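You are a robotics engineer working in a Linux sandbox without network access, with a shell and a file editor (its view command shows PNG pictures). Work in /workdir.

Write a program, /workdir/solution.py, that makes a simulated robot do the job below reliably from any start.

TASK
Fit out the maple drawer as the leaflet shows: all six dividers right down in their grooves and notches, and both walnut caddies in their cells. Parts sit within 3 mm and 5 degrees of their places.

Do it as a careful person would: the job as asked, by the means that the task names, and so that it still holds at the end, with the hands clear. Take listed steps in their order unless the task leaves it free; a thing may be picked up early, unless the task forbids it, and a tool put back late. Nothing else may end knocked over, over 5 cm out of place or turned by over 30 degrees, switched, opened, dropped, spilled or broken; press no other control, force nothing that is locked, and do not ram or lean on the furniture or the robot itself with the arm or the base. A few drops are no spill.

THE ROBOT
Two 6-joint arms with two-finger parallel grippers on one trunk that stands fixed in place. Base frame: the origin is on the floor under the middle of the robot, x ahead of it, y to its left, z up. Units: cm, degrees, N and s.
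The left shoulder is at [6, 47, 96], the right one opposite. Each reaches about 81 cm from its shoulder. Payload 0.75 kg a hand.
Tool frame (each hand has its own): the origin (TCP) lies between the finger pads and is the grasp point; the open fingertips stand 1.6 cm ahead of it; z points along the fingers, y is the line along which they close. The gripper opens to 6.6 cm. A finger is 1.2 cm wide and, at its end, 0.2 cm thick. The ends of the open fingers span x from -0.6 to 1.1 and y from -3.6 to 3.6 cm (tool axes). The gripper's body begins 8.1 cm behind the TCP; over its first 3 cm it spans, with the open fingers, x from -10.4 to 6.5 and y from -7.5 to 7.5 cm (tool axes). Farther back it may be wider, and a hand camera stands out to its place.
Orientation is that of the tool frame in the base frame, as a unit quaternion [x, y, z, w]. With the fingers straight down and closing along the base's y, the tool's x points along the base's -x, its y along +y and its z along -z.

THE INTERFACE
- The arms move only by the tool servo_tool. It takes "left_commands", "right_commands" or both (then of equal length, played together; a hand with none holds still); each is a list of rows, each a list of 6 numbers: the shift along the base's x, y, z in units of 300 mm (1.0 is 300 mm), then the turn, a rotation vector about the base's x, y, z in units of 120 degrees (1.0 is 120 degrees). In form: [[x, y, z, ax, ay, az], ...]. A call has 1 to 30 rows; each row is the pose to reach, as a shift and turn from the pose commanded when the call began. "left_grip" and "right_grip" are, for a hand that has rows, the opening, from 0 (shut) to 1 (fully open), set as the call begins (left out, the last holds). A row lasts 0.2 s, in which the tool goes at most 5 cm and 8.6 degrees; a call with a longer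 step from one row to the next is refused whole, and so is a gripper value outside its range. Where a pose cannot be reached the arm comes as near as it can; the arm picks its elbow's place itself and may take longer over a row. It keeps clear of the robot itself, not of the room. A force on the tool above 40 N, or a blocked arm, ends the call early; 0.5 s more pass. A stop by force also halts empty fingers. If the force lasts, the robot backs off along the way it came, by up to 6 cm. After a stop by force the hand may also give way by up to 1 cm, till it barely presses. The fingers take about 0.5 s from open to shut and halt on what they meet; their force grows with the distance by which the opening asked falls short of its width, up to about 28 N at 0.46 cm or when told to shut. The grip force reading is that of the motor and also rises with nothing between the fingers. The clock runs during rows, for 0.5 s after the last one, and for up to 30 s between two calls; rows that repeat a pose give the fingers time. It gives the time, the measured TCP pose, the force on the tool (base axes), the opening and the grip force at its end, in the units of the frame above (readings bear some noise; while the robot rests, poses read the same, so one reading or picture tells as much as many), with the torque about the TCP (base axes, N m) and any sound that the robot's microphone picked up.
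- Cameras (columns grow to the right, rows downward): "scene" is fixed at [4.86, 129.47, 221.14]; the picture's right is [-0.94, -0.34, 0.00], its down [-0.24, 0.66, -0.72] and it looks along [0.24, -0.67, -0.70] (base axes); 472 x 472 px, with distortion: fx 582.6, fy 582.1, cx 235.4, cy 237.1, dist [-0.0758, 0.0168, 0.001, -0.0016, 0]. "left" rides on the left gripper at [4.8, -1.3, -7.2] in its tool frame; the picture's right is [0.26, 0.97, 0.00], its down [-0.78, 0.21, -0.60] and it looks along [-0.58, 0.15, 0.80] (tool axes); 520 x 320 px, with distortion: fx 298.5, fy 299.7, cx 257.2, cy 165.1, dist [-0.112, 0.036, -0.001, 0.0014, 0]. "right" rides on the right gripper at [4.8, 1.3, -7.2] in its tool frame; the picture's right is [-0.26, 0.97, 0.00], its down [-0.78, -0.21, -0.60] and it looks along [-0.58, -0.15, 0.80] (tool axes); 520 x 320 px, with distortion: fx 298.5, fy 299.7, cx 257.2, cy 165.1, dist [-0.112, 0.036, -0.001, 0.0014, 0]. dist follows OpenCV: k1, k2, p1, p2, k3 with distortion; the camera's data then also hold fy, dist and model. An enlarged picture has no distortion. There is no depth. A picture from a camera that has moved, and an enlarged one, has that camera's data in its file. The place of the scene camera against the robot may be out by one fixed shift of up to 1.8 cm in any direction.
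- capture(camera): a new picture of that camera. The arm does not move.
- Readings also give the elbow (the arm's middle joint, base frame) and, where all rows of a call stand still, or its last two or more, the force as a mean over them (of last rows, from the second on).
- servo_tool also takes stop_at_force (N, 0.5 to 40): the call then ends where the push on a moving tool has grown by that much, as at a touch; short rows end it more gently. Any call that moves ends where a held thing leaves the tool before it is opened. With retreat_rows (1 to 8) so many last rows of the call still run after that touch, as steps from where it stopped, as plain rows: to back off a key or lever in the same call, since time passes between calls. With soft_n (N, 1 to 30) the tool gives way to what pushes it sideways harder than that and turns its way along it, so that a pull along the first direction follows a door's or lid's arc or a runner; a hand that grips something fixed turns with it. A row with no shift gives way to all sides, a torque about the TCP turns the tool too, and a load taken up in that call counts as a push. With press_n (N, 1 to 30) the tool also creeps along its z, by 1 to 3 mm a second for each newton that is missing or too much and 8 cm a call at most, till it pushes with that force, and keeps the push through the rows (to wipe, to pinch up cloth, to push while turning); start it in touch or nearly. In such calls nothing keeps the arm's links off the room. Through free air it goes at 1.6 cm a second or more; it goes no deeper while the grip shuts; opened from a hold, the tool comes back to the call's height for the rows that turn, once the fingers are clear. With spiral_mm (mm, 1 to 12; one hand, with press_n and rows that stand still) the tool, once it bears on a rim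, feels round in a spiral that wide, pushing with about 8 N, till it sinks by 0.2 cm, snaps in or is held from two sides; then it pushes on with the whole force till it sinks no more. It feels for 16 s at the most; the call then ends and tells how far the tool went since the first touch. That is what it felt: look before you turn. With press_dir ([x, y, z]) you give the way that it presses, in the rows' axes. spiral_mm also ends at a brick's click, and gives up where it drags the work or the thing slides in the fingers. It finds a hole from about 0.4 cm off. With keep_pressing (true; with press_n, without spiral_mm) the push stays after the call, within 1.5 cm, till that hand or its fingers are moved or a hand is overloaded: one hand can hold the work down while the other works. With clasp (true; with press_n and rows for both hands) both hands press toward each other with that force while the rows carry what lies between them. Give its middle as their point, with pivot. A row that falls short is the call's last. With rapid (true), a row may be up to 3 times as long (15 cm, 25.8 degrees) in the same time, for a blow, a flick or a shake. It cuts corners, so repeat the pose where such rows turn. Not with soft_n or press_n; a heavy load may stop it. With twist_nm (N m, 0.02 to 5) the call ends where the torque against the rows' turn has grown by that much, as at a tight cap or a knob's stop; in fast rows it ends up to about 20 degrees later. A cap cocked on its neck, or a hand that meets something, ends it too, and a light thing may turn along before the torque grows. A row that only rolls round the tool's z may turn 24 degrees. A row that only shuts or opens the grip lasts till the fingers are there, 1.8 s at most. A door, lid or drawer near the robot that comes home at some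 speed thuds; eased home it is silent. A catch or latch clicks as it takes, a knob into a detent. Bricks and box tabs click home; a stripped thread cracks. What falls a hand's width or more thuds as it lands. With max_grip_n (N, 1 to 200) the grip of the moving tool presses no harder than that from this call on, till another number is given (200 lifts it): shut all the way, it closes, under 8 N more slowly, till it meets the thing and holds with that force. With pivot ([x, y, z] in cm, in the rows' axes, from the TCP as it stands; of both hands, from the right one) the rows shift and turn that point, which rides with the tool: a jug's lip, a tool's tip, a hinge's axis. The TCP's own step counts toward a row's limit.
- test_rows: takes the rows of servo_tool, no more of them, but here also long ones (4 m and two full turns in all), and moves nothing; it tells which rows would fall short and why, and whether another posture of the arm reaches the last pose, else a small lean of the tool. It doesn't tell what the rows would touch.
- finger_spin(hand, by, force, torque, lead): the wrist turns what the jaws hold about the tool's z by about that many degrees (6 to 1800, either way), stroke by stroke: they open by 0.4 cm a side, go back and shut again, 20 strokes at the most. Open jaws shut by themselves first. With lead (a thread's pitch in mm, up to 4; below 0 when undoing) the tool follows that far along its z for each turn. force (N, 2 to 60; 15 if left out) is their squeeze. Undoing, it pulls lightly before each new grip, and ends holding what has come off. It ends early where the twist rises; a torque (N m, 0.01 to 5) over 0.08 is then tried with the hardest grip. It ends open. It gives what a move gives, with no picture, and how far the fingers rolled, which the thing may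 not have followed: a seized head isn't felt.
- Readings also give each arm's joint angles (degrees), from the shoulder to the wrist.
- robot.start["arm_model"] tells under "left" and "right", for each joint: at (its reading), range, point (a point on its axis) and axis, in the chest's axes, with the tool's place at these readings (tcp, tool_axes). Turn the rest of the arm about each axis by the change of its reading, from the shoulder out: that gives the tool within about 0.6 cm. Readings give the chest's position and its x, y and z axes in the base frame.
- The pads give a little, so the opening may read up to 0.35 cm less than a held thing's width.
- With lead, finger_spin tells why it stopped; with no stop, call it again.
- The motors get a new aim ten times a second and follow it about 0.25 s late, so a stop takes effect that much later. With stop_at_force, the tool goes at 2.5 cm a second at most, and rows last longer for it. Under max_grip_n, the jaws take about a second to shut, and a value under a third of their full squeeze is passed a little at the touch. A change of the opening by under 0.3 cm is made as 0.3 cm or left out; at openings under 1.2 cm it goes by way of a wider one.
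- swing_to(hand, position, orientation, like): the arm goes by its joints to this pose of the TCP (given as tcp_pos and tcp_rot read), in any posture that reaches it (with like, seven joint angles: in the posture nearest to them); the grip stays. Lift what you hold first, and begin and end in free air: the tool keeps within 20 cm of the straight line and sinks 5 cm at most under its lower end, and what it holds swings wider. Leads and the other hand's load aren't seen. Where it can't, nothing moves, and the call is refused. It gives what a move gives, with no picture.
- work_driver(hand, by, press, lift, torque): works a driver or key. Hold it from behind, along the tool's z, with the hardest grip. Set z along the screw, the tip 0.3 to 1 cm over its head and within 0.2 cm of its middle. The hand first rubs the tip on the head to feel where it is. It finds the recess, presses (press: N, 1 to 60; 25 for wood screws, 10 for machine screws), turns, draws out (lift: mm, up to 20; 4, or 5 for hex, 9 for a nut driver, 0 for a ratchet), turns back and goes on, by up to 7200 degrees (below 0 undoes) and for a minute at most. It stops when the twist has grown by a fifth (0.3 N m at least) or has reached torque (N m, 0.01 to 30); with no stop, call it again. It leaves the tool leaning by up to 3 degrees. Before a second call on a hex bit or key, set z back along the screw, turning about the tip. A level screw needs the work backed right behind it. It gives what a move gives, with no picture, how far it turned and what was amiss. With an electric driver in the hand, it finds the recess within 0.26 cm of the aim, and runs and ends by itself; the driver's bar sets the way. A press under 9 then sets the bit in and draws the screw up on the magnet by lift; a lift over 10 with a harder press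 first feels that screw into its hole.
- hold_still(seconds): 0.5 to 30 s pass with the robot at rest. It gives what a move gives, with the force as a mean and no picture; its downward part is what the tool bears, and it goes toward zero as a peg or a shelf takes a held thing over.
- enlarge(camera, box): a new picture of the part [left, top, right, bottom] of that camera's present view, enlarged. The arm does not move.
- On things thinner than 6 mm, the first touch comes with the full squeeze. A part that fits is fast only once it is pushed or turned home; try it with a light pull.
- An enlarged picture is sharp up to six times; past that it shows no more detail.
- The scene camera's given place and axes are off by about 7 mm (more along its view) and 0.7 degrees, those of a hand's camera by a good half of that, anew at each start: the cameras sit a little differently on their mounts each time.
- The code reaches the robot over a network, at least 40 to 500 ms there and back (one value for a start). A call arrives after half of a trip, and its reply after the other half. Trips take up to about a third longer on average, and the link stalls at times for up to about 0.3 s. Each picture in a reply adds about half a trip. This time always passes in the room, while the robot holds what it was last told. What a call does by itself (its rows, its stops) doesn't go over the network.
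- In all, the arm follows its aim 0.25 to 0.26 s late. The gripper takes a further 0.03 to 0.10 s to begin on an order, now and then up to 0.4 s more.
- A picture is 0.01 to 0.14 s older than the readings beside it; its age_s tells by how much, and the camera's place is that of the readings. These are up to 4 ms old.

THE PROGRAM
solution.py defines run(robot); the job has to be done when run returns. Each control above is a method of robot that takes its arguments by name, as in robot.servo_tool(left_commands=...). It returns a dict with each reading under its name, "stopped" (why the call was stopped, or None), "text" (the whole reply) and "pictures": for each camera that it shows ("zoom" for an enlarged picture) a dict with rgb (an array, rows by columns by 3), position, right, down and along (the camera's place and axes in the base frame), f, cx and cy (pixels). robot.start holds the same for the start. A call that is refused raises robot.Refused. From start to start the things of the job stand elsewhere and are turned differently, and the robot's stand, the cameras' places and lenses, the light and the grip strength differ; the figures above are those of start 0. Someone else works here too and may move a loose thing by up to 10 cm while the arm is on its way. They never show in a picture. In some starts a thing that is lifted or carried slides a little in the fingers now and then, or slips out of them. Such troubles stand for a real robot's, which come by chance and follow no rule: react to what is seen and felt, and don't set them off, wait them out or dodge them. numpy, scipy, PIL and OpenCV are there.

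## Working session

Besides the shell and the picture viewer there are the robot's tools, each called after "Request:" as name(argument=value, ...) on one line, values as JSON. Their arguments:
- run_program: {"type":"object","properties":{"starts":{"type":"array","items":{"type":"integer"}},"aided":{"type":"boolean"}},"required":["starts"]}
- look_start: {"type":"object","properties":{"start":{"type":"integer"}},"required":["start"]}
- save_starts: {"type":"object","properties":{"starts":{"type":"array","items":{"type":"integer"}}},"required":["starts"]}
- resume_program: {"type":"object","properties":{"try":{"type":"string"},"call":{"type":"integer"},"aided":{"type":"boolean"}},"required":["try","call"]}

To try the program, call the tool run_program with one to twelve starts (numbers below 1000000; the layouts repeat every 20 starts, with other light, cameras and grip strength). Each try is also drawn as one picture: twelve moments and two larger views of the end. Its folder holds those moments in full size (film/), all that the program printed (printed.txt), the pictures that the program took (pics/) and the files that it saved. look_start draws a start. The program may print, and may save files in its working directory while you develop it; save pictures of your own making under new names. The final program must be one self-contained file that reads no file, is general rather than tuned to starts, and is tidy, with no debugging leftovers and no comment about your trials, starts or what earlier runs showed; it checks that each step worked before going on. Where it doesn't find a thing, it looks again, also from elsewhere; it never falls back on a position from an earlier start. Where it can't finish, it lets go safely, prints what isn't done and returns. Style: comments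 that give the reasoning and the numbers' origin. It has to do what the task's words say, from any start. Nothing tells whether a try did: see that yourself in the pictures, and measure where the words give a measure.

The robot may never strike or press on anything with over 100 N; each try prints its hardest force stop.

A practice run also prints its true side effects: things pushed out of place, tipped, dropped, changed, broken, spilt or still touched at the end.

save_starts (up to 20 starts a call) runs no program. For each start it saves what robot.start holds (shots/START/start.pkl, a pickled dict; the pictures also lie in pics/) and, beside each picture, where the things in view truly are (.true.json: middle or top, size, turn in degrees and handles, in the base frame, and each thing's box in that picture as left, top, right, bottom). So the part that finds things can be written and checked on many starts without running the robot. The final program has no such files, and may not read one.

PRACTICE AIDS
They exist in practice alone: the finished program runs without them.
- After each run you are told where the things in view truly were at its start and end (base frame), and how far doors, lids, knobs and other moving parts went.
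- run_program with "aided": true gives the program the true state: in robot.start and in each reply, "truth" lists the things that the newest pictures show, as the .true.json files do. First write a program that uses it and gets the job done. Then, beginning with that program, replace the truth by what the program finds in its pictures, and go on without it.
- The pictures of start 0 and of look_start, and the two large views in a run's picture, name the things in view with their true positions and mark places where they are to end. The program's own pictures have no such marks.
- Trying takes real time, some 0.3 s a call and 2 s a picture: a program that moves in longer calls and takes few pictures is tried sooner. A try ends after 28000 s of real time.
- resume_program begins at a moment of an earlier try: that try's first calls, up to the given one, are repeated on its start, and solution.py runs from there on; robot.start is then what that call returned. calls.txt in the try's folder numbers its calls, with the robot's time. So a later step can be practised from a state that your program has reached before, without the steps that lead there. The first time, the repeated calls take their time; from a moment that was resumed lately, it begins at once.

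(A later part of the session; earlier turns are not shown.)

```bash
cd /workdir; cat src/p5_room.py src/p6_setup.py
```

```text
# ---------------------------------------------------------------- the workplace

# Space kept free for things that are not modelled, as boxes (pose, low, high). On the
# board: the table, cloths up to 13 cm high beside it, and the leaflet, which leans back
# behind it. On the robot's base: its own deck.
KEEP_OUT = [(pose(), (-25, -99, -9), (60, 99, -BOARD)),
            (pose(), (-25, -99, 0), (60, -47, 13)), (pose(), (-25, 51, 0), (60, 99, 8)),
            (pose(rot(Y, 31 * DEG), (17, 0, -BOARD)), (0, -32, 0), (30, 32, 36))]
DECK = (pose(), (-40, -99, 0), (17, 99, 89))

# Until it is found, the kit is somewhere on the table between the arms.
ANYWHERE = pose(p=(43, 0, TABLE + BOARD)), spread((10, 12, 0.3), (0.1, 0.1, 5))

# The share of a body's plain edge points that a wrong fit can match, and from which it counts as seen.
CHANCE, FOUND = 0.4, 0.5


def box_distance(balls, boxes):
    """The least distance from any ball to any box (pose, low, high)."""
    poses, low, high = boxes
    local = balls[:, :3] @ poses[:, :3, :3] - poses[:, None, :3, 3] @ poses[:, :3, :3]
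    outside = np.maximum(low[:, None] - local, local - high[:, None])
    return (norm(np.maximum(outside, 0)) + np.minimum(outside.max(2), 0) - balls[:, 3]).min()


def ball_distance(some, others):
    return (norm(some[:, None, :3] - others[:, :3]) - some[:, 3:] - others[:, 3]).min()


def part_balls(shape, T, spacing=2.4):
    axes = [np.linspace(a + 0.3, b - 0.3, int((b - a - 0.6) / spacing + 1.9)) for a, b in zip(shape.low, shape.high)]
    points = apply(T, list(itertools.product(*axes)))
    return np.c_[points, np.full(len(points), 0.3)]


class Workplace:
    """The robot and the kit as they are believed to be: looking at them, and moving among them."""

    def __init__(self, robot):
        self.robot, self.belief, self.rng = robot, Belief(), np.random.default_rng(0)
        belief = self.belief
        self.arms = []
        self.arms += [Arm(robot, name, belief, self.arms) for name in ('left', 'right')]
        for arm in self.arms:
            arm.aim_at(arm.q)
        self.scene = Frame(belief, None, camera_pose(robot.start['pictures']['scene']), spread(1.3, 0.7))
        self.board = Body(belief, 'board', None, *ANYWHERE)
        # Cleats and racks leave the drawer and the dividers a little play.
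        self.drawer = Body(belief, 'drawer', self.board, pose(), spread((0.08, 0.08, 0.01), (0.03, 0.03, 0.2)))
        self.dividers = [Body(belief, name, self.board, pose(p=(0, y, 0)), spread((0.15, 0.04, 0.01), (1, 0.03, 0.2)))
                         for name, y, _ in RACKS]
        self.caddies = [Body(belief, 'caddy', self.board, pose(p=(0, 40, 0)), np.zeros(6)) for _ in range(2)]
        self.parts = self.dividers + self.caddies
        self.known = [self.board, self.drawer] + self.dividers      # the caddies join when found
        self.misses = collections.Counter()     # added costs of grasps that have failed

    def other(self, arm):
        return self.arms[arm is self.arms[0]]

    # Keeping clear.

    def boxes(self, without=(), slab=True):
        """Boxes to keep clear of. While a part is missing, a slab stands for wherever it may be."""
        boxes = [(T, *box) for body in self.known if body not in without
                 for T in [body.pose()] for box in body.shape.boxes]
        boxes += [DECK] + [(self.board.pose() @ T, low, high) for T, low, high in KEEP_OUT]
        if slab and any(part not in self.known for part in self.parts):
            boxes.append((self.board.pose(), (-25, -99, 0), (60, 99, 11)))
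        return [np.array(column, float) for column in zip(*boxes)]

    def balls(self, arm, q=None):
        """Balls that fill an arm and what it holds."""
        if not arm.held:
            return arm.balls(q)
        T = arm.tool_at(arm.q if q is None else q) @ arm.held.local
        return np.r_[arm.balls(q), part_balls(arm.held.shape, T)]

    def clearance_of(self, arm):
        """A function that tells how far the arm, at given angles, is from everything else."""
        boxes, other = self.boxes(without=[arm.held]), self.balls(self.other(arm))

        def clearance(q):
            balls = self.balls(arm, q)
            return min(box_distance(balls, boxes), ball_distance(balls, other) - SHUN)
        return clearance

    def margin(self, arm):
        """Clearance wanted on the way: 2 cm for lag and cut corners, and the arm's doubt."""
        return 2 + min(np.sqrt(np.trace(arm.tool.doubt_against(self.drawer)[:3, :3])), 5)

    def route(self, arm, goal):
        """Angles to go through, or None. Ends that lie closer than the margin lower it."""
        clearance = self.clearance_of(arm)
        need = min(self.margin(arm), clearance(arm.q) - 0.4, clearance(goal) - 0.4)

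        def free(route):
            return all(clearance(q) >= need for a, b in zip([arm.q] + route, route)
                       for q in self.rng.permutation(np.linspace(a, b, int(norm(b - a) / (4 * DEG)) + 3)))

        def routes():
            yield [goal]
            for height in (4, 8, 14):
                up, over = (arm.angles_for(raised(arm.tool_at(q), height)) for q in (arm.q, goal))
                yield from ([up, goal], [over, goal], [up, over, goal])
            for wide in np.linspace(5, 30, 60) * DEG:
                via = (arm.q + goal) / 2 + wide * self.rng.normal(size=6) * [1, 0.6, 0.6, 0.5, 0.5, 1.5]
                yield [arm.angles_for(arm.tool_at(via)), goal]
            yield [self.home(arm), goal]
        return next((r for r in routes() if all(q is not None for q in r) and free(r)), None)

    @staticmethod
    def home(arm, inward=0):
        """High in front of its own shoulder, out of the other arm's way; the camera looks
        ahead, or is turned inward."""
        return arm.angles_for(pose(rot(Z, -np.sign(arm.shoulder[Y]) * inward) @ DOWN, arm.shoulder + (26, 0, 12)))

    def go(self, arm, goal):
        """Take an arm to these angles, sending the other one home if it is idle and in the way."""
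        for _ in range(3 if goal is not None else 0):
            route, other = self.route(arm, goal), self.other(arm)
            if not other.held and (route is None or ball_distance(self.balls(arm, goal), self.balls(other)) < 4):
                away = self.route(other, self.home(other))
                if away:
                    other.travel(away)
                route = self.route(arm, goal)
            if route and arm.travel(route):
                return
            arm.check_grip()
        raise Trouble(f'the {arm.name} arm found no free way')

    # Looking.

    def view(self, arm=None, picture=None):
        """The view of an arm's camera, or else the scene camera's; with a picture, or as planned."""
        lens = picture or self.robot.start['pictures'][arm.name if arm else 'scene']
        view = View(arm.hand if arm else self.scene, arm.mount if arm else pose(),
                    lens['f'], (lens['cx'], lens['cy']), lens['rgb'].shape[1::-1])
        others = np.concatenate([a.balls() for a in self.arms if a is not arm])
        if arm:
            roots = [FINGER[1] + 2.1 * (FINGER[0] - FINGER[1]), FINGER[2] + 2.1 * (FINGER[3] - FINGER[2])]
            finger = np.r_[FINGER[1:3], roots] + [0, (arm.opening - OPEN) / 2, 0]
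            for side in (-1, 1):
                view.hidden |= view.outline(apply(arm.tool.pose(), finger * [1, side, 1]))
        if picture:     # near where the robot should be, its grey tells just where it is
            view.develop(picture['rgb'])
            view.hidden |= view.grey & (grown(view.hidden, 30) | view.discs(others, 3) | (arm is None))
        else:
            view.hidden |= view.discs(others)
        view.hidden = grown(view.hidden, 3)
        return view

    def photograph(self, arm=None, points=None):
        """A new picture, enlarged to show these points and a little more."""
        name = arm.name if arm else 'scene'
        whole, lens = self.view(arm), self.robot.start['pictures'][name]
        low, high = np.zeros(2), whole.size
        if points is not None:
            ideal = (whole.project(points)[0] - whole.centre) / whole.f
            r2 = np.minimum((ideal ** 2).sum(1, keepdims=True), 1.2)
            pixel = ideal * (1 + lens['dist'][0] * r2 + lens['dist'][1] * r2 ** 2) * whole.f + whole.centre
            half = np.maximum(np.ptp(pixel, axis=0) / 2 + 8, whole.size / 10)     # at most five times
            middle = np.clip((pixel.min(0) + pixel.max(0)) / 2, 20, whole.size - 20)
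            low, high = np.maximum(middle - half, 0), np.minimum(middle + half, whole.size)
        picture = self.robot.enlarge(camera=name, box=[int(a) for a in (*low, *high)])['pictures']['zoom']
        if arm:
            arm.read_camera(picture)
        return self.view(arm, picture)

    def blur(self, view, body):
        """By how many pixels a body may lie off in a view."""
        C, corners = body.doubt_against(view.frame), body.shape.corners
        worst = max(np.trace(A @ C @ A.T) for A in (np.c_[np.eye(3), -skew(p)] for p in corners))
        return np.sqrt(worst) / view.pixel_size(body.pose()[:3, 3])

    def evidence(self, view, group):
        """+1 where a pixel has the group's colour, -0.7 where not; 0 where the robot hides it
        or another thing accounts for the colour: a known part, or one over 13 cm wide."""
        wood = group[0].shape.wood
        evidence = (1.7 * view.colours[wood] - 0.7) * ~view.hidden
        half = int(6.5 / view.pixel_size(group[0].pose()[:3, 3]))
        other = grown(~grown(np.pad(evidence <= 0, 1, constant_values=True), half), half + 3)[1:-1, 1:-1]
        for body in self.known:
            if body.shape.wood == wood and body not in group:
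                other |= grown(view.outline(apply(body.pose(), body.shape.corners)), 2)
        return np.where(other, np.minimum(evidence, 0), evidence)

    def seek(self, view, leader, group, tries=2000):
        """Put the correction on trial that lays a rigid group of parts on its colour."""
        view.refresh()
        boxes = [apply(body.pose_in(leader), hull) for body in group for hull in body.shape.hulls]
        goal = inv(view.frame.pose()) @ search([(view, self.evidence(view, group))], leader.pose(), boxes,
                                               leader.doubt_against(view.frame), tries, self.rng)
        for _ in range(3):
            self.belief.explain(leader.motion_against(view.frame), unstep(inv(leader.pose_in(view.frame)) @ goal))

    def fit(self, view, wanted):
        """Fit the wanted bodies, leaving out those whose edges are not where they should be.
        Gives the fit's merit and information, and the bodies seen."""
        start = self.belief.x.copy()
        H, (found,), (expected,) = fit_edges(self.belief, [view], self.known, wanted)
        view.found = {b: (f / max(e, 1), int(e)) for b, f, e in zip(wanted, found, expected)}  # dbg
        shown = expected >= 8
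        seen = shown & (found > FOUND * expected)
        if seen.any() and (seen != shown).any():
            self.belief.x = start
            H = fit_edges(self.belief, [view], self.known, list(itertools.compress(wanted, seen == shown)))[0]
        return (found - CHANCE * expected).sum(), H, list(itertools.compress(wanted, seen))

    def examine(self, view, subject=None):
        """Correct the belief by a picture. Gives the bodies that it shows where they are now
        believed to be. Where edges could be mistaken for others, colour finds the way first."""
        wanted, belief, trials = self.known[1:], self.belief, []
        standing = [d for d in self.dividers if d in self.known and d.parent in (self.board, self.drawer)]
        kit_vague = self.blur(view, self.drawer) > 8
        subject_vague = subject is not None and self.blur(view, subject) > 4
        for by_colour in (False, True) if kit_vague or subject_vague else (False,):
            belief.x[:] = 0
            if by_colour and kit_vague and standing:
                self.seek(view, self.board, standing, 5000)
            if by_colour and subject_vague:
                self.seek(view, subject, [subject])
            trials.append((*self.fit(view, wanted), belief.x.copy()))
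            view.founds = getattr(view, 'founds', [])[:len(trials) - 1] + [view.found]  # dbg
        view.found = view.founds[np.argmax([t[0] for t in trials])]  # dbg
        merit, H, seen, belief.x = max(trials, key=lambda trial: trial[0])
        if not seen or merit < (40 if kit_vague else 0):
            belief.x[:], seen = 0, []
        belief.accept(H * bool(seen))
        view.refresh()
        return seen

    def viewpoints(self, arm, target, distances, count):
        """Angles, clear of everything, from which an arm's camera has the target in the upper
        middle of its picture, which the open fingers leave free."""
        clearance, margin = self.clearance_of(arm), self.margin(arm)
        for _ in range(60 * count):
            heading, roll = self.rng.uniform(-np.pi, np.pi, 2)
            sight = rot(Z, heading) @ rot(Y, self.rng.uniform(115, 178) * DEG) @ rot(Z, roll)
            camera = pose(sight @ rot(X, -17 * DEG), target - sight[:, Z] * self.rng.uniform(*distances))
            q = arm.angles_for(camera @ inv(arm.mount) @ arm.tool.local)
            if q is not None and abs(q[3]) < 80 * DEG and abs(q[5]) < 150 * DEG and clearance(q) > margin + 1:
                yield q
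                count -= 1
                if not count:
                    return

    def planned_view(self, arm, q):
        """The view that an arm's camera would have at the angles q."""
        now, arm.links.q = arm.q, q
        view = self.view(arm)
        arm.links.q = now
        return view.pin(self.drawer)



class Survey(Workplace):
    """Finding the kit, and calibrating the arms and cameras on it."""

    def find_kit(self):
        """The pattern of red dividers tells roughly where the kit is, and its edges must bear
        that out. Where the scene camera does not find it, the hands look across the table."""
        for arm in self.arms:
            self.go(arm, self.home(arm))
        for arm in [None, None, *self.arms] * 2:
            self.board.reset(None, *ANYWHERE)
            if arm:
                self.go(arm, self.home(arm, 60 * DEG))
            self.seek(self.photograph(arm), self.board, self.dividers, 12000)
            self.belief.accept(0 * self.belief.P)
            self.board.reset(None, self.board.local, spread((1.5, 1.5, 0.3), (0.1, 0.1, 1.5)))
            if len(self.examine(self.photograph(arm, apply(self.board.pose(), self.board.shape.corners)))) >= 3:
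                return
        raise Trouble('the kit is nowhere to be seen')

    def find_fingers(self, arm, views):
        """Locate the fingers against the camera. They are the one thing that is dark in every view."""
        light = np.log(np.max([view.rgb.mean(2) for view in views], 0) + 10)
        t = np.linspace(0.1, 0.9, 12)[:, None, None]
        lines = np.stack([FINGER[:-1], FINGER[1:]], 1)
        lines = np.r_[lines, lines[:, ::-1] * [1, -1, 1]]      # the finger lies to the left of each line
        points, along = lines[:, 0] + t * (lines[:, 1] - lines[:, 0]), unit(lines[:, 1] - lines[:, 0])
        view, shift = views[0], np.zeros(3)
        view.refresh()
        for width in (24, 16, 10, 6, 3, 2, 1, 1):
            shifts = shift + np.r_[np.zeros((1, 3)), 0.02 * width * self.rng.normal(size=(600, 3))]
            pixel, ahead = (view.project(apply(arm.hand.pose(), p + shifts[:, None, None]))[0]
                            for p in (points, points + 0.01 * along))
            across = unit(ahead - pixel)[..., ::-1] * [-1, 1]
            contrast = 0
            for offset in np.array([-1, -0.5, 0.5, 1]) * width:
                u, v = (pixel + offset * across).reshape(len(shifts), -1, 2).astype(np.float32).transpose(2, 0, 1)
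                contrast += np.sign(offset) * cv2.remap(light, u, v, cv2.INTER_LINEAR, borderMode=cv2.BORDER_REPLICATE)
            shift = shifts[np.minimum(contrast, 2).sum(1).argmax()]
        arm.tool.local = pose(p=shift)

    def calibrate(self, arm):
        """Look at the kit from postures that differ much, first from afar."""
        visited, views = [], []
        for _ in range(16):
            first = len(views) < 2
            side = 0 if first else 10 * np.sign(arm.shoulder[Y]) * (len(views) % 2)
            target = apply(self.drawer.pose(), (0, side, 4))
            options = list(self.viewpoints(arm, target, (42, 55) if first else (22, 42), 24))
            shown = np.array([len(Edges(self.planned_view(arm, q), self.known, self.dividers if first else
                                        [self.drawer], 12).owner) for q in options])
            novelty = [min([norm((q - v) * [1.5, 1.5, 1.5, 1, 1, 0.7]) for v in visited] + [1.5]) for q in options]
            if not options:
                continue
            visited.append(options[np.argmax(shown ** (2 if first else 0.7) * novelty)])
            self.go(arm, visited[-1])
            view = self.photograph(arm)
            if self.examine(view):
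                views.append(view)
            if len(views) == 7:
                self.find_fingers(arm, views)
                return self.go(arm, self.home(arm))
        raise Trouble(f'the {arm.name} camera does not find the drawer')

    def look_at(self, target, earlier):
        """A steep picture of a place from a free hand, from another side than the earlier views."""
        options = []
        for arm in self.arms:
            for q in () if arm.held else self.viewpoints(arm, target, (28, 42), 12):
                view = self.planned_view(arm, q)
                sight = unit(target - view.T[:3, 3])
                novelty = min([norm(sight - unit(target - v.T[:3, 3])) for v in earlier] + [0.7])
                blocked = view.discs(self.other(arm).balls()).mean()
                options.append((sight[Z] - novelty + 2 * blocked + 0.05 * norm(q - arm.q), arm, q))
        if not options:
            raise Trouble('no camera gets to look there')
        _, arm, q = min(options, key=lambda option: option[0])
        self.go(arm, q)
        return self.photograph(arm)

    def locate(self, *parts):
        """Find parts anew, however they lie. Looks go in turn to where a part was last believed
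        to be, ever wider round that, and to the best guess so far."""
        self.known = [body for body in self.known if body not in parts]
        last = {part: part.pose_in(self.drawer)[:3, 3] * [1, 1, 0] + (0, 0, 3) for part in parts}
        views = []
        for attempt in range(9):
            missing = [part for part in parts if part not in self.known]
            if not missing:
                return
            near = {part: apply(self.drawer.pose(), last[part] + 1.5 * attempt * self.rng.normal(size=3) * [1, 1, 0])
                    if attempt % 2 == 0 else apply(part.pose(), part.shape.middle) for part in missing}
            target = near[missing[0]]
            for source in ('hand', 'hand', 'scene')[attempt > 0:2 + (attempt % 3 == 0)]:
                view = (self.look_at(target, views) if source == 'hand' else
                        self.photograph(None, target + 24 * np.r_[np.eye(3), -np.eye(3)] * [1, 1, 0.3]))
                self.examine(view)
                views.append(view.pin(self.drawer))
            for part in missing:
                self.recognise(part, near[part], views[-6:])
        if any(part not in self.known for part in parts):
            raise Trouble(f'a {parts[0].name} is nowhere to be seen')

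    def guesses(self, part, near, views):
        """Poses that lay a part on its colour in all views: standing on the board, or any way
        up. Colour does not tell which of its sides is which, so each comes in four flips."""
        shape, looks = part.shape, [(view, self.evidence(view, [part])) for view in views]
        hulls, centred = [hull - shape.middle for hull in shape.hulls], pose(p=-shape.middle)
        turn = 1 / np.sqrt(shape.half @ shape.half - shape.half ** 2) / DEG     # degrees that move a corner by 1 cm
        flips = ([rot(Y, k * np.pi / 2) for k in range(4)] if part in self.caddies else
                 [np.eye(3)] + [rot(axis, np.pi) for axis in (X, Y, Z)])
        standing = shape.middle[Z], spread((8, 8, 0.3), (1, 1, 50))
        anyhow = 3.5, spread((8, 8, 2), (50, 2 * turn[Y], 50))
        for height, wide in (standing, anyhow, anyhow, anyhow):
            T = pose(p=(near[X], near[Y], self.board.pose()[Z, 3] + height))
            for sigma, tries in ((wide, 6000), (spread(1.2, 1.2 * turn), 2000)):
                T = search(looks, T, hulls, np.diag(sigma ** 2), tries, self.rng)
            print('   colour %.0f' % search.score, T[:3, 3], Rotation.from_matrix(T[:3, :3]).as_euler('xyz', True))  # dbg
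            for flip in flips:
                yield T @ pose(flip) @ centred, spread(0.5, 0.6 * turn)

    def recognise(self, part, near, views):
        """Fit each guess by its edges, and take the best that is not stuck in another thing. The
        part counts as known again if three views bear it out."""
        boxes, trials = self.boxes(without=[part], slab=False), []

        def trial(T, sigma):
            part.reset(self.drawer, inv(self.drawer.pose()) @ T, np.zeros(6))
            part.loosen(sigma, pose(p=part.shape.middle))
            _, found, expected = fit_edges(self.belief, views, self.known + [part], [part])
            T, self.belief.x[:] = part.pose(), 0
            sunk = max(-box_distance(part_balls(part.shape, T, 1.0), boxes) - 0.3, 0)
            return (found - CHANCE * expected).sum() - 100 * sunk, ((expected >= 15) & (found > FOUND * expected)).sum(), T, sigma

        for T, sigma in self.guesses(part, near, views):
            trials.append(trial(T, sigma))
        for _, _, T, sigma in sorted(trials, key=lambda t: -t[0])[:5]:
            trials.append(trial(T, sigma))
        merit, witnesses, T, _ = max(trials, key=lambda t: t[0])
        print('   edges %.0f' % merit, witnesses, 'of', len(views), apply(T, part.shape.middle), 'xyz', Rotation.from_matrix(T[:3, :3]).as_euler('xyz', True), np.round([t[0] for t in trials]))  # dbg
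        part.reset(self.drawer, inv(self.drawer.pose()) @ T, spread(0.15, 1))
        if witnesses >= 3:
            self.known.append(part)
```

```bash
cd /workdir; cat src/p7_plan.py src/p9_job.py
```

```text
# ---------------------------------------------------------------- planning

AJAR = 2.6      # the opening with which the fingers pass a plate: 9 mm to spare on each side
LIFT = 8.6      # this far above its place, a part clears the drawer's rim by over 2 cm
PEEK = 3.4      # this far from a grasp, the open fingers are still clear of the part
RELAY = 6.0     # the cost of one more move: about that of a grasp 10 cm off the middle
HALF_TURN = pose(rot(Z, np.pi))


class Grasp:
    """A tool pose in a part's axes, the side (out) from which the hand comes, and the width
    between the pads. The fingertips may be aimed by give into what the part lies on."""

    def __init__(self, cost, pose, out, width, give=0.0):
        self.cost, self.pose, self.out, self.width, self.give = cost, pose, out, width, give
        self.opening = min(max(width + 1.4, AJAR), OPEN)

    def back(self, distance):
        return pose(p=distance * self.out) @ self.pose

    def way(self):
        """Tool poses and openings as the hand comes to the part."""
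        return [(self.back(self.give), self.opening), (self.back(PEEK), OPEN), (self.back(LIFT), OPEN)]

    def suits(self, shape, pads):
        """Whether the hand passes the part, and these points, in tool axes, are on its wood."""
        solid = np.tile(np.eye(4), (len(shape.boxes), 1, 1)), shape.boxes[:, 0], shape.boxes[:, 1]
        return (box_distance(moved(self.pose, hand_balls(self.opening)), solid) > 0.4
                and all(box_distance(point[None], solid) < 0 for point in np.c_[pads, np.zeros(len(pads))]))


@functools.lru_cache(maxsize=None)
def pinches(shape):
    """The grasps in which a part can be put in: from above, on its upright plate. Leaning along
    the plate gains reach. Off the middle, the part may turn in the fingers."""
    pad, found = [[x, 0, z] for x in (-0.4, 0.45, 1.3) for z in (0, 1.4)], []
    for along, lean, flip in itertools.product(np.arange(-11.25, 11.3, 0.75), range(-45, 46, 5), (0, np.pi)):
        # The middle of the pads, 4 mm off the tool's axis, comes 1 cm below the top edge.
        G = pose(rot(Y, lean * DEG) @ rot(Z, flip) @ DOWN, (along, 0, shape.high[Z] - 1)) @ pose(p=(-0.4, 0, 0))
        grasp = Grasp((along / 4) ** 2 + (lean / 28) ** 2, G, np.eye(3)[Z], 0.8 if shape is SHAPES['caddy'] else THICK)
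        if grasp.suits(shape, apply(G, pad)):
            found.append(grasp)
    return found


@functools.lru_cache(maxsize=None)
def holds(shape):
    """The grasps for a part that has fallen: from any side, across either axis. Where that is too
    wide for the fingers, their tips come to stand on the side instead, to drag the part."""
    found = []
    for side, across, sign in itertools.product((X, Y, Z), (X, Y, Z), (-1, 1)):
        if side == across:
            continue
        out, closing = sign * np.eye(3)[side], np.eye(3)[across]
        face = pose(np.c_[np.cross(closing, out), closing, out], shape.middle + out * shape.half)
        width, ends = 2 * shape.half[across], shape.half[3 - side - across] - 0.7
        depths = [0] if width > OPEN else [2.2] if width < 1 else [0.75, 1.5]
        for along, lean, flip, depth in itertools.product(np.linspace(-ends, ends, 2 * int(ends / 1.1) + 1)
                                                          if ends > 0 else [0], range(-45, 46, 15), (0, np.pi), depths):
            G = face @ pose(rot(Y, lean * DEG) @ rot(Z, flip) @ DOWN, (along, 0, -depth)) @ pose(p=(-0.45, 0, -1.6))
            cost = (np.hypot(along, shape.half[side] - depth) / 5) ** 2 + (lean / 30) ** 2 + 2 * (depth < 1)
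            grasp = Grasp(cost, G, out, width, give=0.7 * (depth < 1))
            pads = [[along + x, y * (width / 2 - 0.1), -0.2] for x in (-0.6, 0, 0.6) for y in (-1, 1)]
            if width > OPEN or grasp.suits(shape, apply(face, pads)):
                found.append(grasp)
    return found


def strain(arm, poses):
    """How near to a straight elbow, a straight wrist or a limit the arm is at these tool poses."""
    cost = 0
    for T in poses:
        q = arm.angles_for(T)
        if q is None:
            return np.inf
        bends = np.array([q[2] - arm.links.crank, q[4]]) / DEG
        cost += (np.maximum(38 - bends, 0) ** 2).sum() / 150 + (q[3] / 2) ** 2 + (q[5] / 2.8) ** 8
    return cost


def squeeze(room):
    """The cost of coming this near to something."""
    return (max(1.2 - room, 0) / 0.5) ** 2 if room > 0.35 else np.inf


def meeting(held, opening, grasp):
    """The cost of a grasp on a part that the other hand has at the tool pose held."""
    taker = np.concatenate([moved(G, hand_balls(wide, SHUN)) for G, wide in grasp.way()])
    return squeeze(ball_distance(moved(held, hand_balls(opening)), taker) - 0.3)


def cheapest(options, extra):
    """The best of some options (cost, ...), with a further cost added that is slow to work out."""
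    best = (np.inf,)
    for cost, *option in sorted(options, key=lambda option: option[0]):
        if cost >= best[0]:
            break
        best = min(best, (cost + extra(*option), *option), key=lambda option: option[0])
    return best


class Planner(Survey):
    """Choosing hands and grasps. Neither arm reaches everything, so a part may have to be stood
    down in the drawer's middle by one hand and taken on by the other. One that has fallen over
    is picked up as it lies and handed to the other hand, which can then pinch it from above.

    Poses of parts are in the drawer's axes; None stands for "in a hand"."""

    def reach(self, arm, P, grasp):
        if P is None:
            return np.inf if arm.held else 0
        T = self.drawer.pose() @ P
        return strain(arm, [T @ grasp.back(LIFT), T @ grasp.pose])

    def crowding(self, arm, P, grasp, boxes):
        if P is None:
            giver = self.other(arm)
            return meeting(inv(giver.held.local), giver.width + 1.4, grasp)
        T, room = self.drawer.pose() @ P, np.inf
        for tool, opening in [(T @ G, wide) for G, wide in grasp.way()] + [(raised(T @ grasp.pose, LIFT), AJAR)]:
            q = arm.angles_for(tool)
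            if q is None or room < 0.35:
                return np.inf
            room = min(room, box_distance(arm.balls(q, opening), boxes))
        return squeeze(room)

    def offers(self, start, grasps):
        """(cost, arm, grasp) for each way of taking a part that is within reach."""
        options = ((grasp.cost + self.misses[grasp] + self.reach(arm, start, grasp), arm, grasp)
                   for arm in self.arms for grasp in grasps)
        return [option for option in options if option[0] < np.inf]

    def leg(self, part, start, goals):
        """The cheapest (cost, arm, grasp, goal) for one move."""
        boxes = self.boxes(without=[part])
        options = [(cost + self.reach(arm, goal, grasp), arm, grasp, goal)
                   for cost, arm, grasp in self.offers(start, pinches(part.shape)) for goal in goals]
        return cheapest(options, lambda arm, grasp, goal: sum(self.crowding(arm, P, grasp, boxes) for P in (start, goal)))

    def stands(self, part):
        """Where a part can stand for a while, with a cost where that is tight: a divider on
        the floor of a lane or cell, a caddy on top of a crossing."""
        if part in self.caddies:
            spots = itertools.product((FRONT_RAIL, BACK_RAIL), (-INNER, INNER), [FLOOR + TALL])
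        else:
            spots = itertools.product(((FRONT_RAIL + WALL - HALF_X) / 2, (FRONT_RAIL + BACK_RAIL) / 2), [0], [FLOOR])
        boxes = self.boxes(without=[part])
        for spot, turn in itertools.product(spots, range(0, 360, 10)):
            P = pose(rot(Z, turn * DEG), spot)
            room = box_distance(part_balls(part.shape, self.drawer.pose() @ raised(P, 1), 0.6), boxes)
            if room > 0.4:
                yield 3 * max(1 - room, 0), P

    def relay(self, part, start, goals):
        """The cheapest first move by way of a stand, with the cost of both moves."""
        onward = [(RELAY + tight + self.leg(part, stand, goals)[0], stand) for tight, stand in self.stands(part)]
        cost, *stand = cheapest(onward, lambda stand: self.leg(part, start, [stand])[0])
        return (cost, *self.leg(part, start, stand)[1:]) if stand else (cost,)

    def rescue(self, part, start, goals):
        """The cheapest (cost, arm, grasp, None) for just taking a part, so that the other hand
        has room for a pinch that gets it further."""
        boxes = self.boxes(without=[part])
        onward = {self.other(arm): [(grasp.cost + min(3 * RELAY, *(self.reach(arm, goal, grasp) for goal in goals)), grasp)
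                                    for grasp in pinches(part.shape)] for arm in self.arms}
        least = {arm: min(cost for cost, _ in options) for arm, options in onward.items()}

        def extra(arm, grasp, _):
            cost = self.crowding(arm, start, grasp, boxes) - least[arm]
            if cost < np.inf:
                cost += cheapest(onward[arm], lambda pinch: meeting(grasp.pose, grasp.opening, pinch))[0]
            return cost

        offers = self.offers(start, [grasp for grasp in holds(part.shape) if grasp.width < OPEN])
        return cheapest([(cost + least[arm], arm, grasp, None) for cost, arm, grasp in offers], extra)

    def shove(self, part, start):
        """The cheapest (cost, arm, grasp, place) for dragging a part to where it can be taken."""
        K, boxes, options = self.drawer.pose(), self.boxes(without=[part]), []
        grasps = [grasp for grasp in holds(part.shape) if (start[:3, :3] @ grasp.out)[Z] > 0.65]
        heading = np.arctan2(start[Y, X], start[X, X])
        for length, turn in itertools.product((1.5, 3, 4.5, 7), np.arange(0, 360, 45) * DEG):
            path = [pose(p=rot(Z, heading + turn)[:, X] * gone) @ start for gone in np.arange(0, length + 0.1, 0.5)]
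            room = [box_distance(part_balls(part.shape, K @ raised(P, 0.2), 0.8), boxes) for P in path]
            if min(room) > min(room[0], 0) - 0.1:
                ease = cheapest(self.offers(path[-1], [grasp for grasp in grasps if grasp.width < OPEN]),
                                lambda arm, grasp: self.crowding(arm, path[-1], grasp, boxes))[0]
                options += [(cost + length / 2 + min(ease, 5 * RELAY + 5 * self.rng.random()), arm, grasp, path[-1])
                            for cost, arm, grasp in self.offers(start, [grasp for grasp in grasps if grasp.width > OPEN])]
        return cheapest(options, lambda arm, grasp, place: sum(self.crowding(arm, P, grasp, boxes) for P in (start, place)))

    def plan(self, part, goals):
        """The next move towards one of the goals, as (cost, arm, grasp, place)."""
        start = None if any(arm.held for arm in self.arms) else part.pose_in(self.drawer)
        best = self.leg(part, start, goals)
        if best[0] > RELAY:
            best = min(best, self.relay(part, start, goals), key=lambda option: option[0])
        if best[0] == np.inf:
            best = self.rescue(part, start, goals)
        if best[0] == np.inf and start is not None:
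            best = self.shove(part, start)
        return best

    def rendezvous(self, taker, grasp):
        """Angles for the hand that holds a part at which the other one can take it over: low
        above the drawer, so that it would not fall far."""
        giver = self.other(taker)
        held, boxes = inv(giver.held.local), self.boxes(without=[giver.held])
        K, centred, options = self.drawer.pose(), pose(p=-giver.held.shape.middle), []
        for _ in range(12000):
            place = self.rng.uniform((-8, -10, 13), (6, 10, 32))
            T = K @ pose(Rotation.from_quat(self.rng.normal(size=4)).as_matrix(), place) @ centred
            cost = strain(giver, [T @ held, T @ held @ pose(p=(0, 0, -LIFT))])
            if cost < np.inf:
                options.append((cost + strain(taker, [T @ grasp.back(LIFT), T @ grasp.pose]) + place[Z] / 5, T))

        def crowding(T):
            giving = self.balls(giver, giver.angles_for(T @ held))
            taking = np.concatenate([taker.balls(taker.angles_for(T @ grasp.back(d)), AJAR) for d in (0, LIFT)])
            apart = ball_distance(giving[giving[:, 3] >= 4], taking[taking[:, 3] >= 4])     # wrists and arms
            return squeeze(min(box_distance(np.r_[giving, taking], boxes) - 3, apart - 5))

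        cost, *T = cheapest(options, crowding)
        print('   rendezvous', cost, len(options), T and T[0][:3, 3])  # dbg
        return giver.angles_for(T[0] @ held) if T else None


# ---------------------------------------------------------------- the job

def places():
    """Where each part belongs, in the leaflet's order. Rails and caddies fit either way round."""
    def both_ways(P):
        return [P, P @ HALF_TURN]
    return ([both_ways(pose(rot(Z, np.pi / 2), (x, 0, FLOOR))) for x in (BACK_RAIL, FRONT_RAIL)]
            + [[pose(p=(x, side * y, FLOOR))] for x, y in ((0, INNER), (SHORT_AT, OUTER)) for side in (1, -1)]
            + [both_ways(pose(p=(CELL[X], side * CELL[Y], FLOOR))) for side in (-1, 1)])


class Fitter(Handler):
    """The job from beginning to end."""

    def seat_of(self, part, goals):
        """The goal that the part sits in, if any. The task allows 3 mm and 5 degrees; some of
        that is kept for errors of sight."""
        middle = pose(p=(0, 0, TALL / 2))
        for goal in goals if part in self.known else ():
            miss = gap(part.pose_in(self.drawer) @ middle, goal @ middle)
            if norm(miss[:3]) < 0.21 and norm(miss[3:]) < 3.75 * DEG:
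                return goal
        return None

    def advance(self, part, goals):
        """Make the next move with a part."""
        cost, *move = self.plan(part, goals)
        if not move:
            raise Trouble(f'no hand gets at the {part.name}')
        arm, grasp, place = move
        print(part.name, f'cost {cost:.1f}', arm.name, grasp.pose[:3, 3], grasp.pose[:3, 2], grasp.width, None if place is None else place[:3, 3], len(self.robot.calls))  # dbg
        if grasp.width > OPEN:
            self.drag(arm, part, grasp, place)
            return self.locate(part)
        self.take(arm, part, grasp)
        if place is None:
            return self.show(arm, part.pose_in(self.drawer))
        if not any(place is goal for goal in goals):
            self.set_down(arm, place)
        elif part in self.caddies:
            self.drop_in(arm, place)
        else:
            Insertion(self, arm, place).run()
        self.let_go(arm)
        self.confirm(arm, part)
        print('   left at', gap(part.pose_in(self.drawer), place) * [10, 10, 10, 57, 57, 57])  # dbg

    def free_hands(self):
        for arm in self.arms:
            if arm.held and arm.grips():
                self.put_by(arm)
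            if arm.held:
                self.let_go(arm)

    def fit_in(self, part, goals):
        """Get a part into its place. After any trouble it is looked for anew, and unless it has
        only shifted in a hand, put down first."""
        trouble = None
        for _ in range(20):
            try:
                holders = [arm for arm in self.arms if arm.held and arm.grips()]
                if holders and isinstance(trouble, Astray):
                    self.show(holders[0], part.pose_in(self.drawer))
                elif trouble:
                    self.free_hands()
                    self.locate(part)
                trouble, part.seat = None, self.seat_of(part, goals)
                if part.seat is not None:
                    return
                self.advance(part, goals)
            except Trouble as new:
                print(f'Trying again: {new}.')
                trouble = new
        raise Trouble(f'the {part.name} is not in its place')
```

```bash
cd /workdir; cat src/p8_fit.py
```

```text
# ---------------------------------------------------------------- handling

class Handler(Planner):
    """Taking a part, watching it with the other hand's camera, and letting it go."""

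    def around(self, part):
        corners = apply(part.pose(), part.shape.corners * [1.15, 1.15, 1])
        return np.r_[corners, corners - (0, 0, 3)]

    def approach(self, arm, part, grasp):
        """Come to just short of a grasp, looking twice on the way: someone may have moved the
        part meanwhile, or it may have slid in the other hand."""
        self.go(arm, arm.angles_for(part.pose() @ grasp.back(LIFT)))
        for distance in (LIFT, PEEK):
            if distance < LIFT:
                arm.line(part.pose() @ grasp.back(distance), 0.9)
            self.other(arm).check_grip()
            part.loosen(spread(0.05, 0.2) * (5 if self.other(arm).held else 1), grasp.pose)
            if not any(part in self.examine(self.photograph(arm), part) for _ in range(2)):
                raise Astray(f'the {part.name} is not where it was')
        arm.grip(grasp.opening)

    def take(self, arm, part, grasp):
        """Grasp a part, and lift it or have the other hand let it go."""
        giver = self.other(arm)
        if giver.held:
            self.go(giver, self.rendezvous(arm, grasp))
        self.approach(arm, part, grasp)
        T, arm.width = part.pose() @ grasp.pose, grasp.width
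        arm.line(T, 0.5, free=not grasp.give, stop_at_force=15)
        if norm(gap(arm.tool.pose(), T)[:3]) < 0.8:
            arm.grip(0)
        print('   opening', arm.opening, gap(arm.tool.pose(), T) * [10, 10, 10, 57, 57, 57])  # dbg
        if not arm.grips():
            self.misses[grasp] += 3
            self.withdraw(arm, part.pose()[:3, :3] @ grasp.out)
            raise Astray(f'the fingers missed the {part.name}')
        # The pads set the plane of a pinched plate. Within it, the pose is as good as the approach was.
        part.reset(arm.tool, inv(grasp.pose), np.zeros(6))
        part.loosen(spread((0.25, 0.02, 0.25), (0.3 if grasp.width < 1 else 4, 1.5, 0.3)), grasp.pose)
        arm.held, part.seat = part, None
        if giver.held:
            giver.held = None
            self.withdraw(giver, -giver.tool.pose()[:3, Z])
        else:
            arm.line(raised(T, 2), 0.4, free=False)
            arm.check_grip()
            arm.line(raised(T, LIFT), 0.9)
        arm.check_grip()

    def withdraw(self, arm, way=None):
        """Open a little, as the fingers may stand close to a wall, and draw back before opening
        fully: as steeply as the fingers' plane allows, unless the way is given."""
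        start = arm.tool.pose()
        if way is None:
            way = unit(start[:3, X] * start[Z, X] + start[:3, Z] * (start[Z, Z] - 0.01))
        arm.grip(max(AJAR, arm.width + 1.4))
        for distance, pace in ((3.5, 0.5), (7.5, 1.0)):
            if arm.angles_for(pose(p=distance * way) @ start, 3 * DEG) is not None:
                arm.line(pose(p=distance * way) @ start, pace)
        arm.grip(OPEN)

    def drag(self, arm, part, grasp, place):
        """Pull a part along under two fingertips. Aimed 6 mm too deep, they press with some newtons."""
        self.approach(arm, part, grasp)
        arm.width = grasp.width
        for T in (part.pose(), self.drawer.pose() @ place):
            arm.line(T @ grasp.back(-0.6), 0.4, free=False, stop_at_force=20)
        self.withdraw(arm)

    def station(self, arm, place):
        """Send the other arm to where its camera tells most about the held part."""
        watcher, part, K = self.other(arm), arm.held, self.drawer.pose()
        lowered = np.r_[self.balls(arm), self.balls(arm, arm.angles_for(self.carry_to(arm, place), 0))]
        prior = np.diag(spread(0.3, 1.5) ** -2)
        ends = [np.c_[np.eye(3), -skew(corner)] for corner in part.shape.corners]

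        def doubt(q):
            view = self.planned_view(watcher, q)
            edges = Edges(view, self.known, [part], 5)
            C = np.linalg.inv(prior + edges.slope.T * edges.precision(view) @ edges.slope)
            return sum(np.trace(A @ C @ A.T) for A in ends)

        size = part.shape.high[X]
        options = [q for q in self.viewpoints(watcher, apply(K @ place, (0, 0, 6)), (18 + size / 2, 32 + size / 2), 60)
                   if ball_distance(watcher.balls(q), lowered) > 6]
        for q in sorted(options, key=doubt)[:5]:
            route = self.route(watcher, q)
            if route and watcher.travel(route):
                return

    def views_of(self, part, arm):
        """Pictures of a part from the free hand, the scene camera and the hand that works on it,
        which looks along its plate. Each tells least about the direction of its own sight."""
        for camera in (self.other(arm), None, arm):
            yield self.photograph(camera, self.around(part) if camera is not arm else None)

    def watch(self, arm):
        """Measure the held part against the drawer. It turns easily in the fingers, the arm bends
        under a push, and what is fitted has play. Gives the part's pose in the drawer's axes."""
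        part = arm.held
        arm.hand.loosen(0.5 * arm.WANDER)
        for divider in self.dividers:
            if divider.seat is not None:
                divider.relax(0.8, spread((0.03, 0.035, 0.03), (0.6, 0.08, 0.15)), divider.seat)
        for slip in (1, 5, 12, 12):
            arm.check_grip()
            if slip > 5:
                self.station(arm, part.pose_in(self.drawer))
            part.loosen(slip * spread((0.1, 0.005, 0.1), (0.05, 1.2, 0.05)), inv(part.local))
            if sum(part in self.examine(view, part) for view in self.views_of(part, arm)) >= 2 - (slip > 5):
                return part.pose_in(self.drawer)
        raise Trouble(f'the {part.name} is not seen in the fingers')

    def carry_to(self, arm, P):
        """The tool's pose that puts the held part at P, given in the drawer's axes."""
        return self.drawer.pose() @ P @ inv(arm.held.local)

    def show(self, arm, place):
        """Have a first look at the held part, from where the way to a place will be in view."""
        arm.check_grip()
        self.station(arm, place)
        self.watch(arm)

    def bring(self, arm, above, place):
        """Carry the held part to a pose above its place."""
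        self.go(arm, arm.angles_for(self.carry_to(arm, above)))
        self.show(arm, place)

    def steer(self, arm, target, within, free):
        """Take the held part to a pose by sight. The joints stick, so the aim is moved on by
        what is missing. Gives the shift that is left."""
        aim = target
        for _ in range(5):
            arm.line(self.carry_to(arm, aim), free=free, stop_at_force=20)
            miss = gap(self.watch(arm), target)[:3]
            self.note2(arm, target, miss)  # dbg
            if (abs(miss) < within).all() or miss[Z] > 0.6:
                break
            aim = pose(p=-0.6 * miss.clip(-0.2, 0.2)) @ aim
        return miss

    def lower(self, arm, place, stages):
        """Lower the held part through stages (height above its place, tolerances). Where it
        lands on something, it goes back a stage."""
        stage = 0
        for _ in range(len(stages) + 12):
            height, within = stages[stage]
            miss = self.steer(arm, raised(place, height), within, free=stage == 0 or 0.5 < height < 4)
            stage = stage + 1 if miss[Z] < 0.35 else max(stage - 1, 0)
            if stage == len(stages):
                return
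        raise Trouble(f'the {arm.held.name} does not go down')

    def set_down(self, arm, place):
        self.bring(arm, raised(place, RIM + 2.8 - place[Z, 3]), place)
        self.lower(arm, place, [(0.8, (0.3, 0.3, 0.5)), (-0.1, (0.4, 0.4, 0.2))])

    def drop_in(self, arm, cell):
        """A caddy has 1.5 mm of play to the back and front, where it has to pass the rim and then
        the dividers' tops, and 3 mm to the sides. Pressed on the floor it would skid, so it
        is let go a millimetre above that."""
        self.bring(arm, raised(cell, LIFT), cell)
        tight, loose = (0.08, 0.18, 0.3), (0.25, 0.25, 0.3)
        self.lower(arm, cell, [(6.35, tight), (5.4, tight), (4.3, loose), (1.0, loose), (0.1, (0.2, 0.1, 0.2))])

    def let_go(self, arm):
        arm.held.reset(self.drawer, arm.held.pose_in(self.drawer), spread(0.15, 1.0))
        arm.held = None
        self.withdraw(arm)

    def put_by(self, arm):
        """Lower the held part straight down until it rests on something."""
        part, T = arm.held, arm.tool.pose()
        boxes, depth = self.boxes(without=[part]), 0.0
        while (box_distance(np.r_[part_balls(part.shape, raised(part.pose(), -depth), 0.6),
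                                  moved(raised(T, -depth), hand_balls(arm.opening))], boxes) > 0
               and arm.angles_for(raised(T, -depth - 0.1), 3 * DEG) is not None):
            depth += 0.1
        arm.line(raised(T, -depth), 0.5, free=False, stop_at_force=15)

    def confirm(self, arm, part):
        """See where a part has come to rest."""
        if not sum(part in self.examine(view, part) for view in self.views_of(part, arm)):
            raise Astray(f'the {part.name} is not where it was left')


class Insertion:
    """The way of a held divider into its place. Grooves and notches have lead-ins at their sides,
    but lengthwise there is half a millimetre of play, which is finer than the arm moves. So one
    end goes in first, 2 mm short of its groove's back, and is eased against that; then the rest
    follows. A stage that failed is taken back and done again.

    Poses are told by the depths of the two bottom corners below the rim, the leading one first,
    by the shift towards the leading end, and by how far the other end is swung aside."""

    PLAY, DIP = 0.05, 0.55

    def __init__(self, handler, arm, goal):
        self.handler, self.arm, self.part, self.goal = handler, arm, arm.held, goal
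        # A short divider has a groove at its front end only. The others lead with the end that
        # is nearer to the fingers, so that they cannot wedge.
        self.short = self.part.name == 'short divider'
        self.tilt = 0.0 if self.short else 1.1
        self.turn = HALF_TURN if self.short or inv(self.part.local)[X, 3] < 0 else pose()
        self.half = self.part.shape.high[X]
        self.mouth = goal @ self.turn @ pose(p=(self.half, 0, RIM - FLOOR))     # the leading corner at the rim
        self.beside = 0.0       # a trial shift to the side, for when the sight misleads

    def pose(self, first, second, shift=0.0, aside=0.0):
        R = rot(Z, -aside / (2 * self.half)) @ rot(Y, (first - second) / (2 * self.half))
        return self.mouth @ pose(R, (shift, self.beside, -first)) @ pose(p=(-self.half, 0, 0)) @ self.turn

    def state(self):
        """The shift, and the sideways offsets and depths of both corners, as now believed."""
        P = inv(self.mouth) @ self.part.pose_in(self.handler.drawer) @ self.turn
        x, y, z = apply(P, [(self.half, 0, 0), (-self.half, 0, 0)]).T
        return x[0], y - self.beside, -z

    def move(self, first, second, shift=0.0, aside=0.0, pace=0.3, look=True):
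        T = self.handler.carry_to(self.arm, self.pose(first, second, shift, aside))
        self.arm.line(T, pace, free=first < 0, stop_at_force=20)
        before = self.state()  # dbg
        if look:
            self.handler.watch(self.arm)
        self.handler.note(self.arm, (first, second, shift, aside), before, self.state() if look else None)  # dbg
        return self.state()

    def engage(self):
        """From just above the rim, dip the leading corner in."""
        short = self.PLAY - 0.22
        for _ in range(3):
            shift, offsets, _ = self.move(-0.55, -0.55 - self.tilt, short, pace=0.4)
            if max(abs(shift - short), abs(offsets[0])) < 0.18:
                break
        for depth in (self.DIP, self.DIP + 0.2):
            shift, _, depths = self.move(depth, depth - self.tilt, short)
            if depths[0] > self.DIP / 2:
                return shift > self.PLAY - GROOVE + 0.02
        return False

    def ease(self, first, second):
        """Lead it against the groove's back. The joints stick, so the aim may have to go beyond
        that; too far beyond, the other end swings aside. Gives the aim that did it, or None."""
        aim = np.array([self.PLAY + 0.04, 0])
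        for _ in range(5):
            shift, offsets, _ = self.move(first, second, *aim, look=False)
            miss = np.array([min(shift - self.PLAY + 0.03, 0), offsets[1]])
            if miss[0] > -0.03 and abs(miss[1]) < 0.1:
                return aim
            aim -= np.clip(miss * [1, 0.6], -0.1, 0.1)
            if aim[0] > self.PLAY + 0.3:
                break
        return None

    def enter(self):
        """Get both ends in, to below the dividers' tops, which are 0.8 under the rim."""
        if not self.engage():
            return False
        for _ in range(2):
            aim = self.ease(self.DIP, self.DIP - self.tilt)
            if aim is None:
                return False
            if self.short or self.move(0.6, 0.7, *aim)[2].min() > 0.25:
                return self.move(1.7, 1.7, aim[0] - 0.04, pace=0.4)[2].min() > 1.1
        return False

    def cross(self):
        """Pass the depth of 3.4, where the notches' ends meet. No second groove lines a short
        divider up for that, so it stays against the back of its first."""
        lead = self.PLAY + 0.05 if self.short else 0.0
        for _ in range(3):
            if self.move(4.3, 4.3, lead, pace=0.4)[2].min() > 3.85:
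                return True
            self.move(2.7, 2.7, lead)
            aim = self.ease(2.7, 2.7)
            lead = lead if aim is None else aim[0]
        return False

    def seat(self):
        """Go down to the floor, aiming a little deeper for the arm's lag."""
        floor = RIM - FLOOR
        return any(self.move(floor + more, floor + more)[2].min() > floor - 0.2 for more in (0.15, 0.3, 0.45))

    def run(self):
        self.handler.bring(self.arm, self.pose(-2.8, -2.8 - self.tilt), self.goal)
        for attempt, self.beside in enumerate((0, 0, 0, 0.12, -0.12, 0, 0.2, -0.2, 0, 0)):
            if attempt % 3 == 2:
                self.handler.station(self.arm, self.goal)
            if self.enter() and self.cross() and self.seat():
                return
        raise Trouble(f'the {self.part.name} does not go in')
```

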